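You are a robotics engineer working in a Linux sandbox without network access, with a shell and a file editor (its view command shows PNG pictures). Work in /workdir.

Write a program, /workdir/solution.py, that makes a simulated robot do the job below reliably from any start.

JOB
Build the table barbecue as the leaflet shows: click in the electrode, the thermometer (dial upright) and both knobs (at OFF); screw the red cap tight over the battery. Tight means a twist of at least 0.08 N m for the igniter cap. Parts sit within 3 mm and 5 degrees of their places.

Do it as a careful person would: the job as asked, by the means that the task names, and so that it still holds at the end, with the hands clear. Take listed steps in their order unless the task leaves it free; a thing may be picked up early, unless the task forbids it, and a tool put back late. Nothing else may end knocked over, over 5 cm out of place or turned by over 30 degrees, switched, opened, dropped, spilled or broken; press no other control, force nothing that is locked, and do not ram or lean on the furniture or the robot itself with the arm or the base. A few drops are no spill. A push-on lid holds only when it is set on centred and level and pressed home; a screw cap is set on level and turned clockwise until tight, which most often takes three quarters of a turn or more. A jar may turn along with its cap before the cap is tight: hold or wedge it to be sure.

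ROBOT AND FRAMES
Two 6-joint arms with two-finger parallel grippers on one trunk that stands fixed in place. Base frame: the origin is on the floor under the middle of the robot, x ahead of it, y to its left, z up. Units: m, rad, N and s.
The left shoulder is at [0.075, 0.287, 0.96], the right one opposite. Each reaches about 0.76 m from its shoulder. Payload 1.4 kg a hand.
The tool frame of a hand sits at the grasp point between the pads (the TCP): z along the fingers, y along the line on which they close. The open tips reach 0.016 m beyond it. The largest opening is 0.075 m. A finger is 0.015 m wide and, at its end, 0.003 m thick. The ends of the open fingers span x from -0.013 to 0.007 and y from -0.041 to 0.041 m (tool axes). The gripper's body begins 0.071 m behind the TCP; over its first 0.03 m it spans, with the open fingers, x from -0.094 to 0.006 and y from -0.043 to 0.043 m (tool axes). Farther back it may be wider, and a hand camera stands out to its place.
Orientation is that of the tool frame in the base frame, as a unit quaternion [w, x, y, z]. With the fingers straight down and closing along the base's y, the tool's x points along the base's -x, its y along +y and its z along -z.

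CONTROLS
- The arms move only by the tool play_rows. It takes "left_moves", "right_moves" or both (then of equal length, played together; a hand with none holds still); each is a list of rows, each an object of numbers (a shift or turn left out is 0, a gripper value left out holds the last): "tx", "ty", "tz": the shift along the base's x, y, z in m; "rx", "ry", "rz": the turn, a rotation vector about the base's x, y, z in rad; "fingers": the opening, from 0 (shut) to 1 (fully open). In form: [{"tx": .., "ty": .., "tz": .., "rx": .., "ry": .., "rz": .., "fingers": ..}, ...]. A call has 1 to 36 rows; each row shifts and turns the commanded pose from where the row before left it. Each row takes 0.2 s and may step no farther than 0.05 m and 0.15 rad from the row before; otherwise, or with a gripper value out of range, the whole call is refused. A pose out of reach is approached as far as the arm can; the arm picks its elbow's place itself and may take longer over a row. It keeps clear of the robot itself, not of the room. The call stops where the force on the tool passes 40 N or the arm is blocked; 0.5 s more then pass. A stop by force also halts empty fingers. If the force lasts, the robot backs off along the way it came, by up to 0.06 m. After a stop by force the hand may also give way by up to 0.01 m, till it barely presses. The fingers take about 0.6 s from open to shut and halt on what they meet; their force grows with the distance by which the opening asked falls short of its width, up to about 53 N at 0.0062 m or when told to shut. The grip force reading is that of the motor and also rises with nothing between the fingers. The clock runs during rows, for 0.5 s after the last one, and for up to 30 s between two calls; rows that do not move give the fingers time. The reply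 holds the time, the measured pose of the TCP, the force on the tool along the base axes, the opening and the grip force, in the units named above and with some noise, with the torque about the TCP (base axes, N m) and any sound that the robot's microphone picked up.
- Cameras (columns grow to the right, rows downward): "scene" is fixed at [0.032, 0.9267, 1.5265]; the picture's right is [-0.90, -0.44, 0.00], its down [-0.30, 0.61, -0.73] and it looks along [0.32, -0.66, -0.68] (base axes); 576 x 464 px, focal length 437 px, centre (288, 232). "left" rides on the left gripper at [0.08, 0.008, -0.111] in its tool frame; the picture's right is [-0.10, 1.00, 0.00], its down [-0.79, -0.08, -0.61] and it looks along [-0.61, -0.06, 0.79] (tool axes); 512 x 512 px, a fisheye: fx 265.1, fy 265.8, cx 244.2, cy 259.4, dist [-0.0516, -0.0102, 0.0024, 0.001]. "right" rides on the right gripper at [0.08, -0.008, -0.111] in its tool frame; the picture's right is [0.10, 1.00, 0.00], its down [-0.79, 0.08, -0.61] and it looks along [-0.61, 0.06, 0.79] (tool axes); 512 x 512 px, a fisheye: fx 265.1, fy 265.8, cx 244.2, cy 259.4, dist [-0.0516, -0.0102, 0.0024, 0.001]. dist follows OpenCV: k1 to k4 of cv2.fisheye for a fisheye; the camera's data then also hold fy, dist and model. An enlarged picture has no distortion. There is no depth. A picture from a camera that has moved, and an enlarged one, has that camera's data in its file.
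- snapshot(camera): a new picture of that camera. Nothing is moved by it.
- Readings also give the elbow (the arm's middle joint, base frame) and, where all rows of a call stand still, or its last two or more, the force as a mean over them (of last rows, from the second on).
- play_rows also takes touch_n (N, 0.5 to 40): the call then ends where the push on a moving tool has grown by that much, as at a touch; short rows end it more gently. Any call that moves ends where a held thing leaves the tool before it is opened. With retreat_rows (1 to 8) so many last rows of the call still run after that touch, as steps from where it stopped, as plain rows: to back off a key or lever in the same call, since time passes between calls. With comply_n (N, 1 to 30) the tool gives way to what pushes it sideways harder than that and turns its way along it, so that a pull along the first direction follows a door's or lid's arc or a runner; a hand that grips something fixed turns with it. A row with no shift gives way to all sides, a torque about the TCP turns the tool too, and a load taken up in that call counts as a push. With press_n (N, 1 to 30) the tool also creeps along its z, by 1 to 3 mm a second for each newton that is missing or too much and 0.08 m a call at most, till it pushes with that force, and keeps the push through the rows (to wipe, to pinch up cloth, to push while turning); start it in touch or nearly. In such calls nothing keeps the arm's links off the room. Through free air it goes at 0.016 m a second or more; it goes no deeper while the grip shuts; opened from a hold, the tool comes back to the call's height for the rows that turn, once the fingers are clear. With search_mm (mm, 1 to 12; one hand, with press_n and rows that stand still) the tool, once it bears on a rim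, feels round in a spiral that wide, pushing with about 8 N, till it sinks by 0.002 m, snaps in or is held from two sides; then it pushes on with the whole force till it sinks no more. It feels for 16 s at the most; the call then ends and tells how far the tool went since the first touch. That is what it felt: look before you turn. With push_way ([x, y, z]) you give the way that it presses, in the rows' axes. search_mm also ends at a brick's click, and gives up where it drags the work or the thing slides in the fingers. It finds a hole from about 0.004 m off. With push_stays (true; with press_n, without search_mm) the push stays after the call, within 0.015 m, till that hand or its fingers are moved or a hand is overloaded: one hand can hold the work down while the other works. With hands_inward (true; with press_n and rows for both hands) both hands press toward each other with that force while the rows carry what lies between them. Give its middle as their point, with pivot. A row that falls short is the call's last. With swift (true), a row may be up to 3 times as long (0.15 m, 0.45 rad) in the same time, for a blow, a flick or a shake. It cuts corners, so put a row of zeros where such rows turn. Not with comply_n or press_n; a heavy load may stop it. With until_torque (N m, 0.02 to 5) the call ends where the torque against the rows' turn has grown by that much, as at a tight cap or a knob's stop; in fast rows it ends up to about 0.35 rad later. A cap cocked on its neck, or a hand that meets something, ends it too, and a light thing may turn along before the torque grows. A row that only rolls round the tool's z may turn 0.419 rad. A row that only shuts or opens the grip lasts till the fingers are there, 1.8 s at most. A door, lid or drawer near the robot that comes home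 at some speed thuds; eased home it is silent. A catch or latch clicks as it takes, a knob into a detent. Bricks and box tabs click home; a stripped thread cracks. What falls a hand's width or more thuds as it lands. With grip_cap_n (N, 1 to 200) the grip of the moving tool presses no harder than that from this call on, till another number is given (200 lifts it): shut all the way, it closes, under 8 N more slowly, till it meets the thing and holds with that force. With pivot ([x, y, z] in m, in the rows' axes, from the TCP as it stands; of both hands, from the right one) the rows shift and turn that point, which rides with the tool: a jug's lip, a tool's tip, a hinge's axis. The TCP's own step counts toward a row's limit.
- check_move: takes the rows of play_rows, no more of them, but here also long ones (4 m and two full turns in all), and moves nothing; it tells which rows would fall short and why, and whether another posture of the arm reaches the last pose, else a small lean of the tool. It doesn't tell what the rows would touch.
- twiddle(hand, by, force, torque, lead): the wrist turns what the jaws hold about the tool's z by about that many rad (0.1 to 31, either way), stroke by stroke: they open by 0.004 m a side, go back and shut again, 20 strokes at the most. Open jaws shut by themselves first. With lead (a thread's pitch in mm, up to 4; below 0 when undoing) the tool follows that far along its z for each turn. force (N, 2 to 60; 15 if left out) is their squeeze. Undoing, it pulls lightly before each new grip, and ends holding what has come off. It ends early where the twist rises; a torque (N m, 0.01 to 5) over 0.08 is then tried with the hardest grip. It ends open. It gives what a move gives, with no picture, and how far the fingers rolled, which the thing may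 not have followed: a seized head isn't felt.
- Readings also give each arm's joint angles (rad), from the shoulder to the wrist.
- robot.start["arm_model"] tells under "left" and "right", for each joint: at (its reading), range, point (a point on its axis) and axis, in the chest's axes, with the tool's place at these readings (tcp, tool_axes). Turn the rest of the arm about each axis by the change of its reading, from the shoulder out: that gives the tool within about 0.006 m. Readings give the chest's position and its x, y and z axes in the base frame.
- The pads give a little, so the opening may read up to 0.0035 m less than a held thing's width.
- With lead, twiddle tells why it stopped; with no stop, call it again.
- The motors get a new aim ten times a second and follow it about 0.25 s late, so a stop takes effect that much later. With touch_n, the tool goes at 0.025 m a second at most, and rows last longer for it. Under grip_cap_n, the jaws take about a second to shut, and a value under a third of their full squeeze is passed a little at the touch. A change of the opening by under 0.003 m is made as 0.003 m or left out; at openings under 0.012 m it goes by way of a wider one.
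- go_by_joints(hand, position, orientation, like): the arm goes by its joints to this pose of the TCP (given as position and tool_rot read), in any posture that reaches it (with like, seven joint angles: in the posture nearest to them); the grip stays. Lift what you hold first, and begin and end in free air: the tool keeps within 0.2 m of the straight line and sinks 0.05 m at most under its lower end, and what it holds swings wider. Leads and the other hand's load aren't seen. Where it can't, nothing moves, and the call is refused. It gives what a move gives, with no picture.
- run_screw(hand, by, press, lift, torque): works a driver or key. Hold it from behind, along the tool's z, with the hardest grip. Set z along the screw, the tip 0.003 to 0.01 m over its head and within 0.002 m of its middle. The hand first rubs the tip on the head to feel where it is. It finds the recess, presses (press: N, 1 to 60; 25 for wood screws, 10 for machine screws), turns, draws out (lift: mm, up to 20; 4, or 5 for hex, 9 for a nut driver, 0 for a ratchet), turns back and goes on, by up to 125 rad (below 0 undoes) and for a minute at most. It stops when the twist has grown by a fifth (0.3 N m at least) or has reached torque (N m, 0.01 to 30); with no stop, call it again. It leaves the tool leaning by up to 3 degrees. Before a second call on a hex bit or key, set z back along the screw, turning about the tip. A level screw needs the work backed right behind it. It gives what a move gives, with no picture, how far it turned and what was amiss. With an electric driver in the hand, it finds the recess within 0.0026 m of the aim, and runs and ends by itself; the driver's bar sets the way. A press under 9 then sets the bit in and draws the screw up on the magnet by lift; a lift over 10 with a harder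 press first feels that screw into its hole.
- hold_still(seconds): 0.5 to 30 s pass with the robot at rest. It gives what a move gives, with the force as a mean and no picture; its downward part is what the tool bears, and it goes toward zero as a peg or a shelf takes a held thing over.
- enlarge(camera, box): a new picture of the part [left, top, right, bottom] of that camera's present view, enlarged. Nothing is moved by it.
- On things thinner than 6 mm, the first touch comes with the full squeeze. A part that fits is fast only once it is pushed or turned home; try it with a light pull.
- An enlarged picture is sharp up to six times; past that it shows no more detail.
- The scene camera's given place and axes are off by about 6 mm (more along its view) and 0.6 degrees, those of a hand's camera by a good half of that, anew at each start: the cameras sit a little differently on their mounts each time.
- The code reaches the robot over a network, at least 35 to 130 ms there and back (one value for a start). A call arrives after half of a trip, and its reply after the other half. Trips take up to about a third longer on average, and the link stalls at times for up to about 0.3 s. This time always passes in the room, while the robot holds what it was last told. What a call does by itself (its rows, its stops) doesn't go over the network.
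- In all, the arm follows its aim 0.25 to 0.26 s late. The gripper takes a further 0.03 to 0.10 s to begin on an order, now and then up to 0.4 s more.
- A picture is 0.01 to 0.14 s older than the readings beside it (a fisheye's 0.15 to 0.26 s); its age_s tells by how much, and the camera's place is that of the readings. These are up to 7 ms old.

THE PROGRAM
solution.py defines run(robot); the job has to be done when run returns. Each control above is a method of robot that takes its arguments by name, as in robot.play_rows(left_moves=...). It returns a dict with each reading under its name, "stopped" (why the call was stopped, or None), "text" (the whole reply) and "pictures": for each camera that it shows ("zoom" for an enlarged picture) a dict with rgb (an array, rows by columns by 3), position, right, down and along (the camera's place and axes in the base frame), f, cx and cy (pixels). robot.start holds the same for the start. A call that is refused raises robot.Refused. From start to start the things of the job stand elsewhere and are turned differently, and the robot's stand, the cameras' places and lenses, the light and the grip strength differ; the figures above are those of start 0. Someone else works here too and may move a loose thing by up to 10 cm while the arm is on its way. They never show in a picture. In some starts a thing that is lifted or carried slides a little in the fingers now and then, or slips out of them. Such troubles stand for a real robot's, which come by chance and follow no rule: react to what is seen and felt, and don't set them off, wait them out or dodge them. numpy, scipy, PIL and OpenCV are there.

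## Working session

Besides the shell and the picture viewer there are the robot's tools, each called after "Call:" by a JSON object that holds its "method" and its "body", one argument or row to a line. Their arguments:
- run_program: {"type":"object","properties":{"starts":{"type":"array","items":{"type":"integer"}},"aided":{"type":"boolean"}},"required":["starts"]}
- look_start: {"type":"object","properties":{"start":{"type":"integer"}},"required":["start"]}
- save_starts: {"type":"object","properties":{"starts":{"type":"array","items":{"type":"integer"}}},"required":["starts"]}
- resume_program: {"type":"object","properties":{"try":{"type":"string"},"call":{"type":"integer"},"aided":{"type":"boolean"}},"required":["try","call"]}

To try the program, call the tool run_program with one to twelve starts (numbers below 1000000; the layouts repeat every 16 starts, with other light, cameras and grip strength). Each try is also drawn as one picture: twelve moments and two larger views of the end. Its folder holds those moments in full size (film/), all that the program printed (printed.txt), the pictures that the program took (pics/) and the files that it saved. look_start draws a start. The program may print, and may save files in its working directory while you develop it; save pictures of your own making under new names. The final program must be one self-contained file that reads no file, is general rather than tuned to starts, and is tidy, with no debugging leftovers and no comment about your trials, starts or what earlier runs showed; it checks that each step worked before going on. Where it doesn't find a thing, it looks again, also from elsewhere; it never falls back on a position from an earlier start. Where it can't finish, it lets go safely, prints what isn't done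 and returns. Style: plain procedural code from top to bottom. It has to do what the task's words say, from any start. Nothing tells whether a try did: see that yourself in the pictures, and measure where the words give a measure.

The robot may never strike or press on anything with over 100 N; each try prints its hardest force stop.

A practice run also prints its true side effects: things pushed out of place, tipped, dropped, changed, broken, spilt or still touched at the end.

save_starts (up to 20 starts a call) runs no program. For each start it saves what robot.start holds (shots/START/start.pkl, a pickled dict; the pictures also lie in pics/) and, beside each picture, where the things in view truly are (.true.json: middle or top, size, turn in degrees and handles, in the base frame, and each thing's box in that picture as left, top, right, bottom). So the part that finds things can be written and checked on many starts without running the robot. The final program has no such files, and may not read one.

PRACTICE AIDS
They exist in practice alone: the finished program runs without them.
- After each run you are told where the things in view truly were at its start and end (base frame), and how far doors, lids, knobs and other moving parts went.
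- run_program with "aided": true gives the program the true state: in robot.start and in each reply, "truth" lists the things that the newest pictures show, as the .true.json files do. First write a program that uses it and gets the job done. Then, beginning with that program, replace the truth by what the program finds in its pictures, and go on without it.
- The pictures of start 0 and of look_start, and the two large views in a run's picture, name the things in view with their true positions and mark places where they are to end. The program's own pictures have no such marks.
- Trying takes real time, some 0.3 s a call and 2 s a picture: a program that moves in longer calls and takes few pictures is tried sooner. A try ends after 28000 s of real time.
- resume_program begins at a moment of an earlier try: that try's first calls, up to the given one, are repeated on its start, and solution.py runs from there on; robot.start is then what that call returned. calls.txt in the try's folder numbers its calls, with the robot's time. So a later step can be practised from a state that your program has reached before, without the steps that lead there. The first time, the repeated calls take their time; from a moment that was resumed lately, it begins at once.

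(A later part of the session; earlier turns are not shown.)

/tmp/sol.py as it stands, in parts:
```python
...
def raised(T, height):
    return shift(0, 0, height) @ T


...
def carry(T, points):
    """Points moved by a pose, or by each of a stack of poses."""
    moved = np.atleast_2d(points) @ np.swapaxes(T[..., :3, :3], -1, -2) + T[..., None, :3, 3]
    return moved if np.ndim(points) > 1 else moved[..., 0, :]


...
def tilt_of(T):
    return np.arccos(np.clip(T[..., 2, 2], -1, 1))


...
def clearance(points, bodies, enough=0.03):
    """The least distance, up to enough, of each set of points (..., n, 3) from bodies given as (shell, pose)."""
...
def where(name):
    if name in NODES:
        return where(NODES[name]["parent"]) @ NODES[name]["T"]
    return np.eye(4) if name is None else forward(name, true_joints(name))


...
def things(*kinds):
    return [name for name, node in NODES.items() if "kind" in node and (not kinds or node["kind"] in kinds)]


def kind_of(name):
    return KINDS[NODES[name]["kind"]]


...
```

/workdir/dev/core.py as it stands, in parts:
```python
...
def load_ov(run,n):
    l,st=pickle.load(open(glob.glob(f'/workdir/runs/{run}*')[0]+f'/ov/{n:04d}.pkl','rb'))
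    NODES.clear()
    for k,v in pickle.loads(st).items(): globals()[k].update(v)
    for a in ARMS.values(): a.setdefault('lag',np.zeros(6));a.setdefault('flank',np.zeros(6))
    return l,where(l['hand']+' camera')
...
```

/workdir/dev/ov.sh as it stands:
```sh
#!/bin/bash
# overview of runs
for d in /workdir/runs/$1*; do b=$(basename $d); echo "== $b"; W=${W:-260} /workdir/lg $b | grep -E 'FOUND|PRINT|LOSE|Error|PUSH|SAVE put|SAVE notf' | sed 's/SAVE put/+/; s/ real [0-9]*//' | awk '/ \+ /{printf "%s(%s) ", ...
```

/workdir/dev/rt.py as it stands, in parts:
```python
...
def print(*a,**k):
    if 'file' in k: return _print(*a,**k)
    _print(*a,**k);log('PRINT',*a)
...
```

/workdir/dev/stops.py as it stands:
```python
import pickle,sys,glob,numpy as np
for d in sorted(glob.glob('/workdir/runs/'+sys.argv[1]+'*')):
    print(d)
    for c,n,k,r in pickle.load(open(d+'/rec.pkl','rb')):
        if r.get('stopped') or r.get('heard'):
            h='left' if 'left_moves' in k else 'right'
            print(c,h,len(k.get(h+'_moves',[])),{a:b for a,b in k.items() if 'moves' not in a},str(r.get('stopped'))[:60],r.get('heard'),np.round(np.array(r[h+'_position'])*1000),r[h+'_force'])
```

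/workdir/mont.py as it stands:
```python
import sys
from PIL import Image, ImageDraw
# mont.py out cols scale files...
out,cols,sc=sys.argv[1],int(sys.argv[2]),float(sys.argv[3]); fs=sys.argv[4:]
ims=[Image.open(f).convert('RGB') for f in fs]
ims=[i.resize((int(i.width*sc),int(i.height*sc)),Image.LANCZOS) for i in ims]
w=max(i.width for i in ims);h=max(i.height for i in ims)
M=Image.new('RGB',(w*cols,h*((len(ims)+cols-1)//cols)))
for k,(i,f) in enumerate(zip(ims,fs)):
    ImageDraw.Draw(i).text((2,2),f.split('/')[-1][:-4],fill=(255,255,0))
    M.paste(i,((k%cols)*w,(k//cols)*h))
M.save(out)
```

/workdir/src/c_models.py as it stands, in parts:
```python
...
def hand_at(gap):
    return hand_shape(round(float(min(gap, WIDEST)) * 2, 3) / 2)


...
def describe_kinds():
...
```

Call:
{"method": "run_program", "body": {
  "starts": [48,49],
  "aided": true
}}

```text
start 48: the program ran to its end; ended at 1479 s after 1004 calls; force stops 0; side effects: none; picture: runs/043_start48/film.png
truly, at the start (base frame, m): barbecue firebox middle [0.48, 0.206, 0.799], turned -94.0 degrees; foil grease cup middle [0.301, 0.087, 0.751], turned 5.0 degrees; burner tube middle [0.53, -0.197, 0.751], turned -92.0 degrees; burner tube middle [0.567, -0.254, 0.751], turned 107.0 degrees; flame tent middle [0.5, 0.009, 0.751], turned -85.0 degrees; flame tent middle [0.536, -0.068, 0.751], turned -87.0 degrees; flame tent middle [0.54, -0.139, 0.751], turned -90.0 degrees; half grate middle [0.363, 0.603, 0.747], turned -91.0 degrees; half grate middle [0.363, 0.453, 0.747], turned -90.0 degrees; igniter battery middle [0.724, -0.151, 0.765], turned -59.0 degrees; barbecue hood middle [0.61, 0.551, 0.793], turned -173.0 degrees; spark electrode middle [0.283, -0.042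, 0.746], turned 0.0 degrees; burner knob middle [0.296, -0.149, 0.752], turned 119.0 degrees; burner knob middle [0.34, -0.254, 0.752], turned -6.0 degrees; igniter cap middle [0.275, -0.263, 0.752], turned 27.0 degrees; hood thermometer middle [0.361, -0.165, 0.76], turned -97.0 degrees
truly, at the end (base frame, m): barbecue firebox middle [0.48, 0.206, 0.799], turned -94.0 degrees; foil grease cup middle [0.511, 0.205, 0.781], turned 87.0 degrees; flame tent middle [0.512, 0.203, 0.823], turned -94.0 degrees; flame tent middle [0.516, 0.283, 0.823], turned -94.0 degrees; flame tent middle [0.507, 0.124, 0.823], turned -94.0 degrees; half grate middle [0.516, 0.266, 0.844], turned -94.0 degrees; half grate middle [0.506, 0.141, 0.844], turned -94.0 degrees; igniter battery middle [0.724, -0.151, 0.765], turned -59.0 degrees; barbecue hood middle [0.61, 0.551, 0.793], turned -173.0 degrees; burner knob middle [0.394, 0.291, 0.847], turned -94.0 degrees; burner knob middle [0.384, 0.132, 0.847], turned -94.0 degrees; igniter cap middle [0.275, -0.263, 0.752], turned 27.0 degrees; hood thermometer middle [0.361, -0.165, 0.76], turned -97.0 degrees; parts block middle [0.408, -0.202, 0.754], turned -98.0 degrees
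tent: out of reach
battery: the fingers missed it
battery: there is no way to hold it
battery: there is no way to hold it
battery: there is no way to hold it
battery: there is no way to hold it
battery: there is no way to hold it
battery: there is no way to hold it
battery: there is no way to hold it
Not done: battery, cap, hood, thermometer

start 49: the program ran to its end; ended at 491 s after 281 calls; force stops 0; side effects: tg burner1 is still touched; picture: runs/043_start49/film.png
truly, at the start (base frame, m): barbecue firebox middle [0.518, 0.252, 0.799], turned -90.0 degrees; foil grease cup middle [0.35, 0.306, 0.751], turned -2.0 degrees; burner tube middle [0.662, -0.166, 0.751], turned -89.0 degrees; burner tube middle [0.608, -0.218, 0.751], turned -92.0 degrees; flame tent middle [0.605, 0.061, 0.751], turned -90.0 degrees; flame tent middle [0.59, -0.013, 0.751], turned -90.0 degrees; flame tent middle [0.681, -0.086, 0.751], turned -98.0 degrees; half grate middle [0.389, 0.636, 0.747], turned 86.0 degrees; half grate middle [0.402, 0.477, 0.747], turned -93.0 degrees; igniter battery middle [0.361, 0.118, 0.765], turned 11.0 degrees; barbecue hood middle [0.67, 0.606, 0.793], turned -165.0 degrees; spark electrode middle [0.49, 0.082, 0.746], turned 27.0 degrees; burner knob middle [0.4, 0.067, 0.752], turned -44.0 degrees; burner knob middle [0.334, 0.051, 0.752], turned 163.0 degrees; igniter cap middle [0.38, -0.214, 0.752], turned 77.0 degrees; hood thermometer middle [0.439, 0.018, 0.758], turned -106.0 degrees
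truly, at the end (base frame, m): barbecue firebox middle [0.518, 0.253, 0.799], turned -90.0 degrees; foil grease cup middle [0.549, 0.253, 0.781], turned -90.0 degrees; burner tube middle [0.662, -0.166, 0.751], turned -89.0 degrees; burner tube middle [0.228, 0.489, 0.96], turned -44.0 degrees; flame tent middle [0.605, 0.061, 0.751], turned -90.0 degrees; flame tent middle [0.59, -0.013, 0.751], turned -90.0 degrees; flame tent middle [0.681, -0.086, 0.751], turned -98.0 degrees; half grate middle [0.389, 0.636, 0.747], turned 86.0 degrees; half grate middle [0.402, 0.477, 0.747], turned -93.0 degrees; igniter battery middle [0.361, 0.118, 0.765], turned 11.0 degrees; barbecue hood middle [0.67, 0.606, 0.793], turned -165.0 degrees; burner knob middle [0.4, 0.067, 0.752], turned -44.0 degrees; burner knob middle [0.334, 0.051, 0.752], turned 163.0 degrees; igniter cap middle [0.38, -0.214, 0.752], turned 77.0 degrees; parts block middle [0.4, -0.098, 0.754], turned -110.0 degrees
truly, parts that move: wall cupboard light button slides from 0 (shut) to 2 (open) mm: -0 at the start, -0 to -0 on the way, -0 at the end
electrode: the hand does not get down to it
electrode: it is not where it was
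electrode: it is not to be found
burner: out of reach
burner: there is no place to set it down
burner: there is no place to set it down
burner: there is no place to set it down
burner: there is no place to set it down
burner: there is no place to set it down
burner: there is no place to set it down
burner: there is no place to set it down
burner: there is no place to set it down
burner: there is no place to set it down
burner: there is no place to set it down
burner: there is no place to set it down
burner: there is no place to set it down
left hand: there is no place to set it down
Not done: burner, burner, tent, tent, tent, grate, grate, knob, knob, battery, cap, hood, thermometer
```

```bash
cd /workdir; ls -d runs/04[3-9]*; W=170 dev/ov.sh 043 | cut -c1-260 | uniq | head -30; python dev/stops.py 043 | cut -c1-150; W=125 ./lg 043_start49 | grep -E "electrode|TRAVEL" | sed -n '/TAKE electrode/,$p' | grep -v cand | head -24
```

```text
runs/043_start48
runs/043_start49
== 043_start48
 61 150 FOUND firebox 2/1; hood 1/0; grate 1 3/0; tent 1 3/0; tent 2 3/0; tent 3 2/1; rack nan/nan; burner 1 4/0; cup 2/0; thermometer 4/90; knob 1 4/1; battery 5/0; elec
electrode(146) cup(221) burner(308) burner(387) 
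 392 603 PRINT tent: out of reach
tent(457) tent(565) tent(655) grate(790) grate(859) knob(910) knob(972) 
 984 1443 PRINT battery: the fingers missed it
 986 1446 PRINT battery: there is no way to hold it
 991 1454 PRINT battery: there is no way to hold it
 994 1462 PRINT battery: there is no way to hold it
 995 1464 PRINT battery: there is no way to hold it
 996 1465 PRINT battery: there is no way to hold it
 997 1467 PRINT battery: there is no way to hold it
 998 1468 PRINT battery: there is no way to hold it
1004 1479 PRINT Not done: battery, cap, hood, thermometer
== 043_start49
 63 133 FOUND firebox 3/0; hood 2/1; grate 1 5/0; tent 1 2/0; tent 2 4/1; rack nan/nan; burner 1 5/1; cup 3/1; thermometer 3/3; knob 1 4/0; battery 2/0; electrode 2/0; te
 77 152 PRINT electrode: the hand does not get down to it
 92 177 LOSE electrode
 92 177 PRINT electrode: it is not where it was
 131 242 SAVE notfound
 131 242 PRINT electrode: it is not to be found
cup(177) 
 253 411 PRINT burner: out of reach
 262 421 PRINT burner: there is no place to set it down
 264 426 PRINT burner: there is no place to set it down
 266 433 PRINT burner: there is no place to set it down
 268 442 PRINT burner: there is no place to set it down
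 271 454 PRINT burner: there is no place to set it down
 274 466 PRINT burner: there is no place to set it down
 277 479 PRINT burner: there is no place to set it down
/workdir/runs/043_start48
141 left 15 {'press_n': 20, 'push_way': [0, 0, -1]} None snap [513. 262. 798.] [-2.7, -4.3, 19.7]
905 left 15 {'press_n': 20, 'push_way': [0, 0, -1]} None snap [392. 292. 857.] [2.6, -0.9, 19.5]
967 right 15 {'press_n': 30.0, 'push_way': [0, 0, -1]} None snap [390. 110. 850.] [-14.7, -3.3, 29.7]
981 right 4 {} stopped in row 4 (right hand): the arm was blocked; the comm None [ 729. -151.  771.] [1.3, 0.6, -0.6]
982 right 3 {} stopped in row 3 (right hand): the arm was blocked; the comm None [ 741. -148.  783.] [-1.4, 0.0, 2.4]
986 right 4 {} stopped in row 4 (right hand): the arm was blocked; the comm None [ 711. -156.  858.] [-5.1, -1.1, -0.6]
987 right 2 {'grip_cap_n': 200} stopped in row 2 (right hand): the arm was blocked; the comm None [ 708. -157.  853.] [-4.3, -1.6, 0.2]
/workdir/runs/043_start49
 63 133 TAKE electrode right cost 6.4
 63 133 TRAVEL right [477. 72. 786.] tilt 45
 66 139 see electrode 66 W True 0.72 90 0.3 0.7 0.2 |0.0 -0.0 0.0
 67 139 see electrode 67 Z True 0.69 149 -1.7 1.0 0.1 |0.0 -0.1 0.3
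 70 143 see electrode 70 Z True 0.69 145 -0.6 0.6 0.4 |0.1 -0.0 0.0
 77 152 PRINT electrode: the hand does not get down to it
 77 152 RECOVER electrode
 83 160 TRAVEL right [442. 174. 950.] tilt 46
 86 162 TAKE electrode left cost 6.7
 86 162 TRAVEL left [480. 71. 786.] tilt 45
 86 162 TRAVEL right [230. -490. 890.] tilt 0
 91 177 see electrode 91 W False 0.09 89 0.0 0.0 -0.0 |0.0 0.0 0.0
 92 177 see electrode 92 Z False 0.09 150 0.0 0.0 -0.0 |0.0 0.0 0.0
 92 177 LOSE electrode
 92 177 PRINT electrode: it is not where it was
 92 177 RECOVER electrode
 98 186 SEARCH ['firebox', 'electrode']
 98 186 TRAVEL left [477. 79. 945.] tilt 11
 100 189 TRAVEL left [450. 74. 945.] tilt 6
 102 192 TRAVEL left [517. 101. 944.] tilt 17
 105 196 TRAVEL left [507. 243. 954.] tilt 11
 108 201 TRAVEL left [521. 223. 955.] tilt 11
 112 206 TRAVEL left [410. 108. 953.] tilt 0
 114 210 TRAVEL left [426. 553. 914.] tilt 0
```

```bash
cd /workdir && python - <<'E'
import pickle,numpy as np
R=pickle.load(open('runs/043_start48/rec.pkl','rb'))
for c,n,k,r in R:
    if c in(976,981,982,987): print(c,np.round(r['right_joint angles'],2),np.round(r['right_elbow'],3),r['right_wrist_torque'],r['stopped'])
E
W=130 ./lg 043_start48 972 985 | grep -v "SAVE\|friction\|SEAT" | tail -17;  W=130 ./lg 043_start49 70 77 | head -12; W=130 ./lg 043_start49 230 254 | grep -E "TAKE|TRAVEL|held|TROUB|FEED|SET_|SEAT" | tail; grep TRUE runs/043_start49/log.txt | head -3
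```

```text
 972 1425 TAKE battery right cost 5.8
 972 1425 TRAVEL right [709. -143. 802.] tilt 55
 976 1432 see battery 976 W True 0.75 129 8.7 0.6 -8.2 |-0.0 0.6 0.3
 977 1432 see battery 977 Z True 0.79 163 -0.2 0.1 -0.1 |0.2 -0.1 -0.4
 978 1434 > [-1. -2.9 -12.] did [0.3 -2.9 -12.7] at [1.3 0.2 -0.1] F [-2.8 -0.8 0.9] 
 978 1434 home_in 1 calls [1.1 3. 12.6] -> [1.3 0.2 -0.1] rot [0.4 0.1 -0.7]
 980 1436 see battery 980 Z False 0.07 116 0.0 -0.0 0.0 |-0.0 0.0 0.0
 981 1438 > [8.9 1.9 19.4] did [7.7 1.9 23.] at [-1.6 -0.1 2.6] F [0.7 0.4 -0.8] 
 982 1440 > [1.4 0.1 -2.3] did [11.8 2.6 16.5] at [10.2 2.5 19.2] F [-0.9 -0.2 1.] 
 983 1441 > [-9.7 -2.3 -18.2] did [-22. -5.1 -36.7] at [-11.8 -2.7 -17.5] F [2.5 0.8 -1.4] 
 983 1441 home_in 3 calls [-9.3 -2. -20.4] -> [-11.8 -2.7 -17.5] rot [-0.7 3.2 -0.4]
 983 1441 lower 0 calls [-11.8 -2.7 -5.5] -> [-11.8 -2.7 -5.5] rot [-0.7 3.2 -0.4]
 984 1443 TROUBLE take the fingers missed it
 984 1443 PRINT battery: the fingers missed it
 984 1443 RECOVER battery
 984 1443 BACK_OFF right
 985 1444 TRAVEL right [411. 140. 960.] tilt 40
 70 143 see electrode 70 Z True 0.69 145 -0.6 0.6 0.4 |0.1 -0.0 0.0
 71 144 > [-1.3 0.8 0.6] did [-0.4 0.9 0.6] at [1.2 -0.1 -0.2] F [1.3 0.8 -0.9] 
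 72 146 > [-0.9 0.1 0.1] did [-1.2 -0.1 -0.9] at [0. -0.2 -1.] F [2.5 2.3 -1.4] 
 72 146 home_in 2 calls [1.6 -1. -0.7] -> [0. -0.2 -1.] rot [-0.2 -0.2 -0.]
 73 147 > [-0. 0.1 -4.] did [-0.3 0.3 -2.] at [-0.3 0.1 9.] F [-1.5 -2. 1.3] 
 74 148 > [0.2 -0.1 -4.] did [3.2 -0.1 -1.4] at [2.9 0. 7.6] F [-4.1 -5.3 3.6] 
 75 149 > [-0. -0. -4.] did [1.7 -1.5 -2.3] at [4.6 -1.5 5.3] F [-3.5 -5.8 4.1] 
 76 150 > [-2.7 0.9 -4.] did [2. -0.1 -0.7] at [6.6 -1.6 4.6] F [-2.7 -6.3 5.9] 
 77 152 > [0. 0. 7.7] did [-5. 0.3 0.9] at [1.6 -1.3 5.6] F [2.4 0.9 -1.1] 
 77 152 lower 5 calls [0. -0.2 11.] -> [1.6 -1.3 5.6] rot [-0.3 -0.4 -1.3]
 77 152 TROUBLE take the hand does not get down to it
 77 152 PRINT electrode: the hand does not get down to it
 231 387 SEAT burner 2 believed -0.5 -1.0 38.1 |-0.2 0.2 -0.2 true [-1. -3.5 40.] tilt 0 yaw 0
 235 391 SEAT burner 2 believed -0.2 -1.0 34.1 |0.0 0.2 -0.1 true [-0. -3.5 36.] tilt 0 yaw 0
 239 395 SEAT burner 2 believed 0.1 0.4 36.1 |0.3 0.0 -0.1 true [-0. -2.5 37.] tilt 0 yaw 0
 247 404 SEAT burner 2 believed -0.0 0.0 15.8 |-9.7 -0.0 -0.0 true [-0. -0.5 9.] tilt 9 yaw 0
 251 408 SEAT burner 2 believed -0.1 -0.3 15.0 |3.2 -0.2 -0.2 true [-0. -2.5 17.] tilt 0 yaw 0
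 253 411 SEAT burner 2 believed -0.0 3.7 28.4 |69.3 1.0 -0.3 true [-1. -2.5 13.] tilt 3 yaw 0
 253 411 TROUBLE feed_in out of reachTraceback (most recent call last):
  File "<stdin>", line 4, in <module>
KeyError: 'right_joint angles'
```

```bash
cd /workdir && python mont.py v/a.png 3 0.7 runs/043_start49/ov/0066.png runs/043_start49/ov/0091.png runs/043_start49/ov/0099.png 2>&1 | tail -1; ls runs/043_start49/ov | grep png | sed -n '20,60p' | tr '\n' ' ' | sed 's/.png//g'
```

```text
FileNotFoundError: [Errno 2] No such file or directory: 'runs/043_start49/ov/0099.png'
0029 0030 0031 0032 0033 0034 0035 0037 0038 0039 0040 0041 0043 0044 0048 0049 0051 0052 0053 0054 0055 0057 0058 0060 0061 0063 0066 0067 0070 0086 0091 0092 0100 0102 0104 0105 0107 0108 0110 0111 0112 
```

```bash
cd /workdir && python - <<'E'
import pickle,numpy as np
R=pickle.load(open('runs/043_start48/rec.pkl','rb'))
for c,n,k,r in R:
    if c in(975,978,979,981,982,987): print(c,len(k['right_moves']),np.round(np.array(r['right_position'])*1000),np.round(r['right_joint angles'],2),r['right_wrist_torque'],r['stopped'], [(a[:40],b) for a,b in r.items() if 'reach' in a])
E
python mont.py v/a.png 3 0.72 runs/043_start49/ov/0066.png runs/043_start49/ov/0091.png runs/043_start49/ov/0100.png runs/043_start48/ov/0976.png runs/043_start48/ov/0977.png runs/043_start48/ov/0980.png
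```

```text
975 5 [ 712. -148.  792.] [0.26 1.27 0.   0.76 0.25 1.7  0.02] [-0.03, 0.04, -0.03] None []
978 3 [ 713. -150.  781.] [0.26 1.3  0.   0.75 0.25 1.7  0.02] [-0.02, 0.01, -0.01] None []
979 6 [ 720. -153.  747.] [0.25 1.53 0.   0.39 0.42 1.7  0.01] [-0.02, 0.03, -0.01] None []
981 4 [ 729. -151.  771.] [0.25 1.53 0.   0.31 0.46 1.7  0.01] [0.01, -0.02, 0.0] stopped in row 4 (right hand): the arm was blocked; the commanded pose is now the measured one []
982 3 [ 741. -148.  783.] [0.25 1.55 0.   0.27 0.42 1.7  0.01] [0.02, -0.01, 0.02] stopped in row 3 (right hand): the arm was blocked; the commanded pose is now the measured one []
987 2 [ 708. -157.  853.] [0.25 1.14 0.   0.77 0.36 1.7  0.01] [-0.03, 0.03, -0.02] stopped in row 2 (right hand): the arm was blocked; the commanded pose is now the measured one []
```

View /workdir/v/a.png

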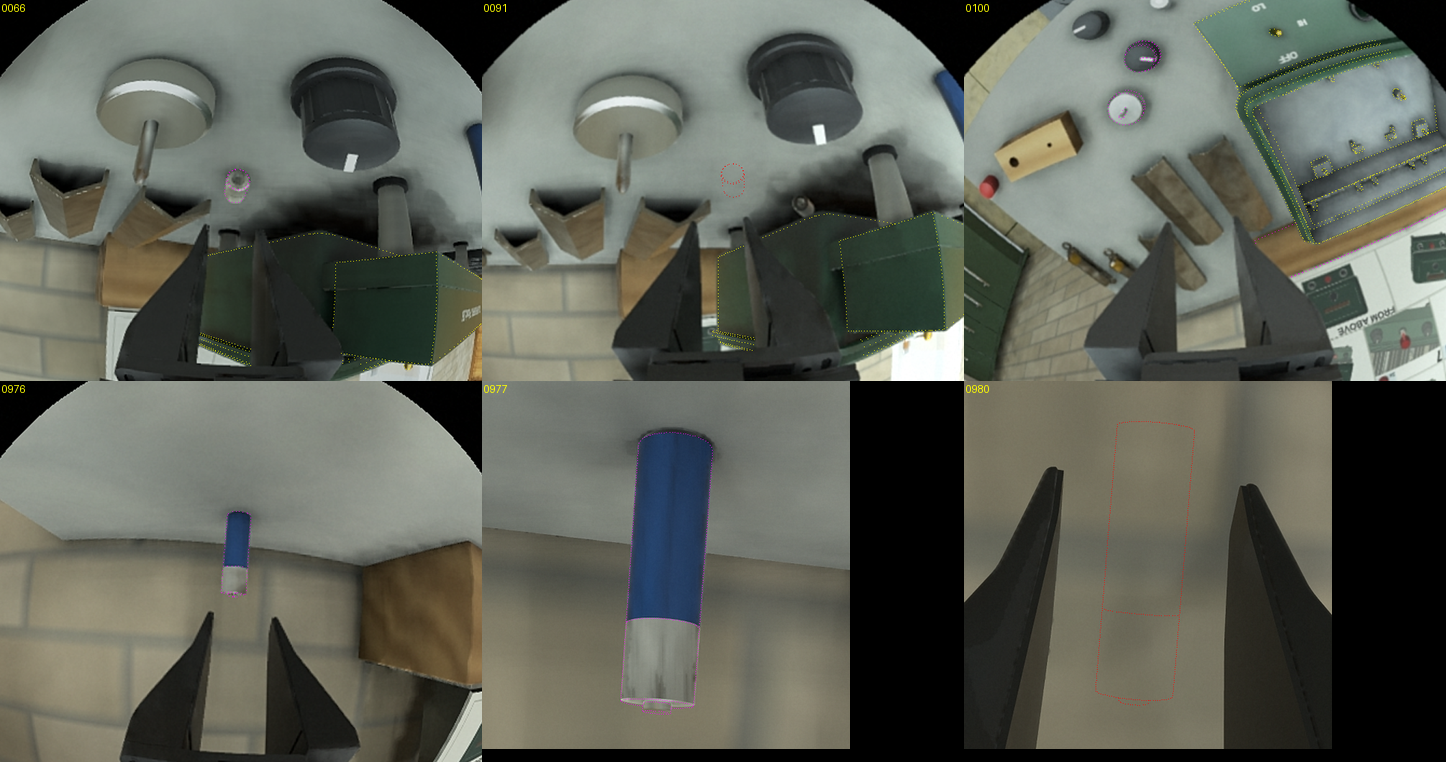

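```bash
cd /workdir && cat > dev/t63.py <<'E'
exec(open('/workdir/dev/core.py').read())
describe_kinds();np.set_printoptions(precision=1)
for n in(977,980):
    l,C=load_ov('043_start48',n);T=where('right')
    print(n,'tcp',T[:3,3]*1000,'tilt',round(180-tilt_of(T)/DEG),'cam',C[:3,3]*1000,'read cam',np.array(l['position'])*1000,'q',ARMS['right']['q']/DEG,'enc',ARMS['right']['encoders']/DEG,'age',l.get('age_s'),'bat',where('battery')[:3,3]*1000)
print(ARMS['right']['errors'][:9]/DEG,ARMS['right']['errors'][FOOT]*1000,ARMS['right']['lag']/DEG)
for n in(70,):
    l,C=load_ov('043_start49',n);T=where('right');d=hand_at(ARMS['right']['gap'])['shell']['dots']
    for k in range(0,12,3):
        print(k,[(m,round(float(clearance(carry(raised(T,-k*MM),d)[None],[(kind_of(m)['shell'],where(m))])[0]*1000),1)) for m in things() if clearance(carry(raised(T,-.011),d)[None],[(kind_of(m)['shell'],where(m))])[0]<.012])
    print([(t['name'],t['centre']) for t in l['truth'] if 'elec' in t['name']])
for n in(86,91,100,131):
    l,C=load_ov('043_start49',n) if os.path.exists(f'runs/043_start49/ov/{n:04d}.pkl') else (dict(truth=[]),0);print(n,[(t['name'],t['centre'],t['yaw']) for t in l['truth'] if 'elec' in t['name']])
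E
python dev/t63.py; ls runs/043_start48/film | head -20 | tr '\n' ' '
```

```text
977 tcp [ 708.6 -144.5  811.7] tilt 56 cam [ 572.7 -170.7  803.1] read cam [ 579.1 -174.2  803.2] q [14.9 72.7 44.1 14.2 97.5  1.2] enc [14.9 72.9 43.8 14.4 97.6  1.2] age 0.19 bat [ 735.  -146.5  738.2]
980 tcp [ 716.2 -149.8  761.2] tilt 52 cam [ 580.1 -176.4  761.1] read cam [ 587.  -179.8  766. ] q [14.3 87.5 22.4 24.  97.1  0.5] enc [14.3 87.6 22.2 24.2 97.1  0.5] age 0.185 bat [ 734.7 -146.7  738. ]
[-0.5 -0.8  0.3 -6.3 -1.2  4.1  0.1  0.   0. ] [-23.4  -3.   -0.5] [ 0.1 -0.   0.  -0.   0.   0. ]
0 [('firebox', 2.6), ('knob 1', 4.0), ('electrode', 6.7)]
3 [('firebox', 2.6), ('knob 1', 3.1), ('electrode', 5.7)]
6 [('firebox', 2.6), ('knob 1', 3.1), ('electrode', 4.9)]
9 [('firebox', 2.7), ('knob 1', 3.1), ('electrode', 4.8)]
[('spark electrode', [0.49, 0.082, 0.746])]
86 [('spark electrode', [0.514, 0.159, 0.746], 143.0)]
91 [('spark electrode', [0.514, 0.159, 0.746], 143.0)]
100 []
131 [('spark electrode', [0.514, 0.159, 0.746], 143.0)]
00_0s.png 01_56s.png 02_96s.png 03_167s.png 04_235s.png 05_359s.png 06_496s.png 07_719s.png 08_841s.png 09_1038s.png 10_1214s.png 11_1479s.png 
```

```bash
cd /workdir; wc -l src/*.py
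```

```text
   108 src/a_base.py
   110 src/b_mesh.py
   237 src/c_models.py
   192 src/d_fit.py
    85 src/e_arm.py
   225 src/f_world.py
   273 src/g_motion.py
   159 src/h_sight.py
   358 src/i_find.py
   234 src/j_plan.py
   248 src/k_handle.py
    98 src/l_turn.py
   197 src/m_job.py
  2524 total
```

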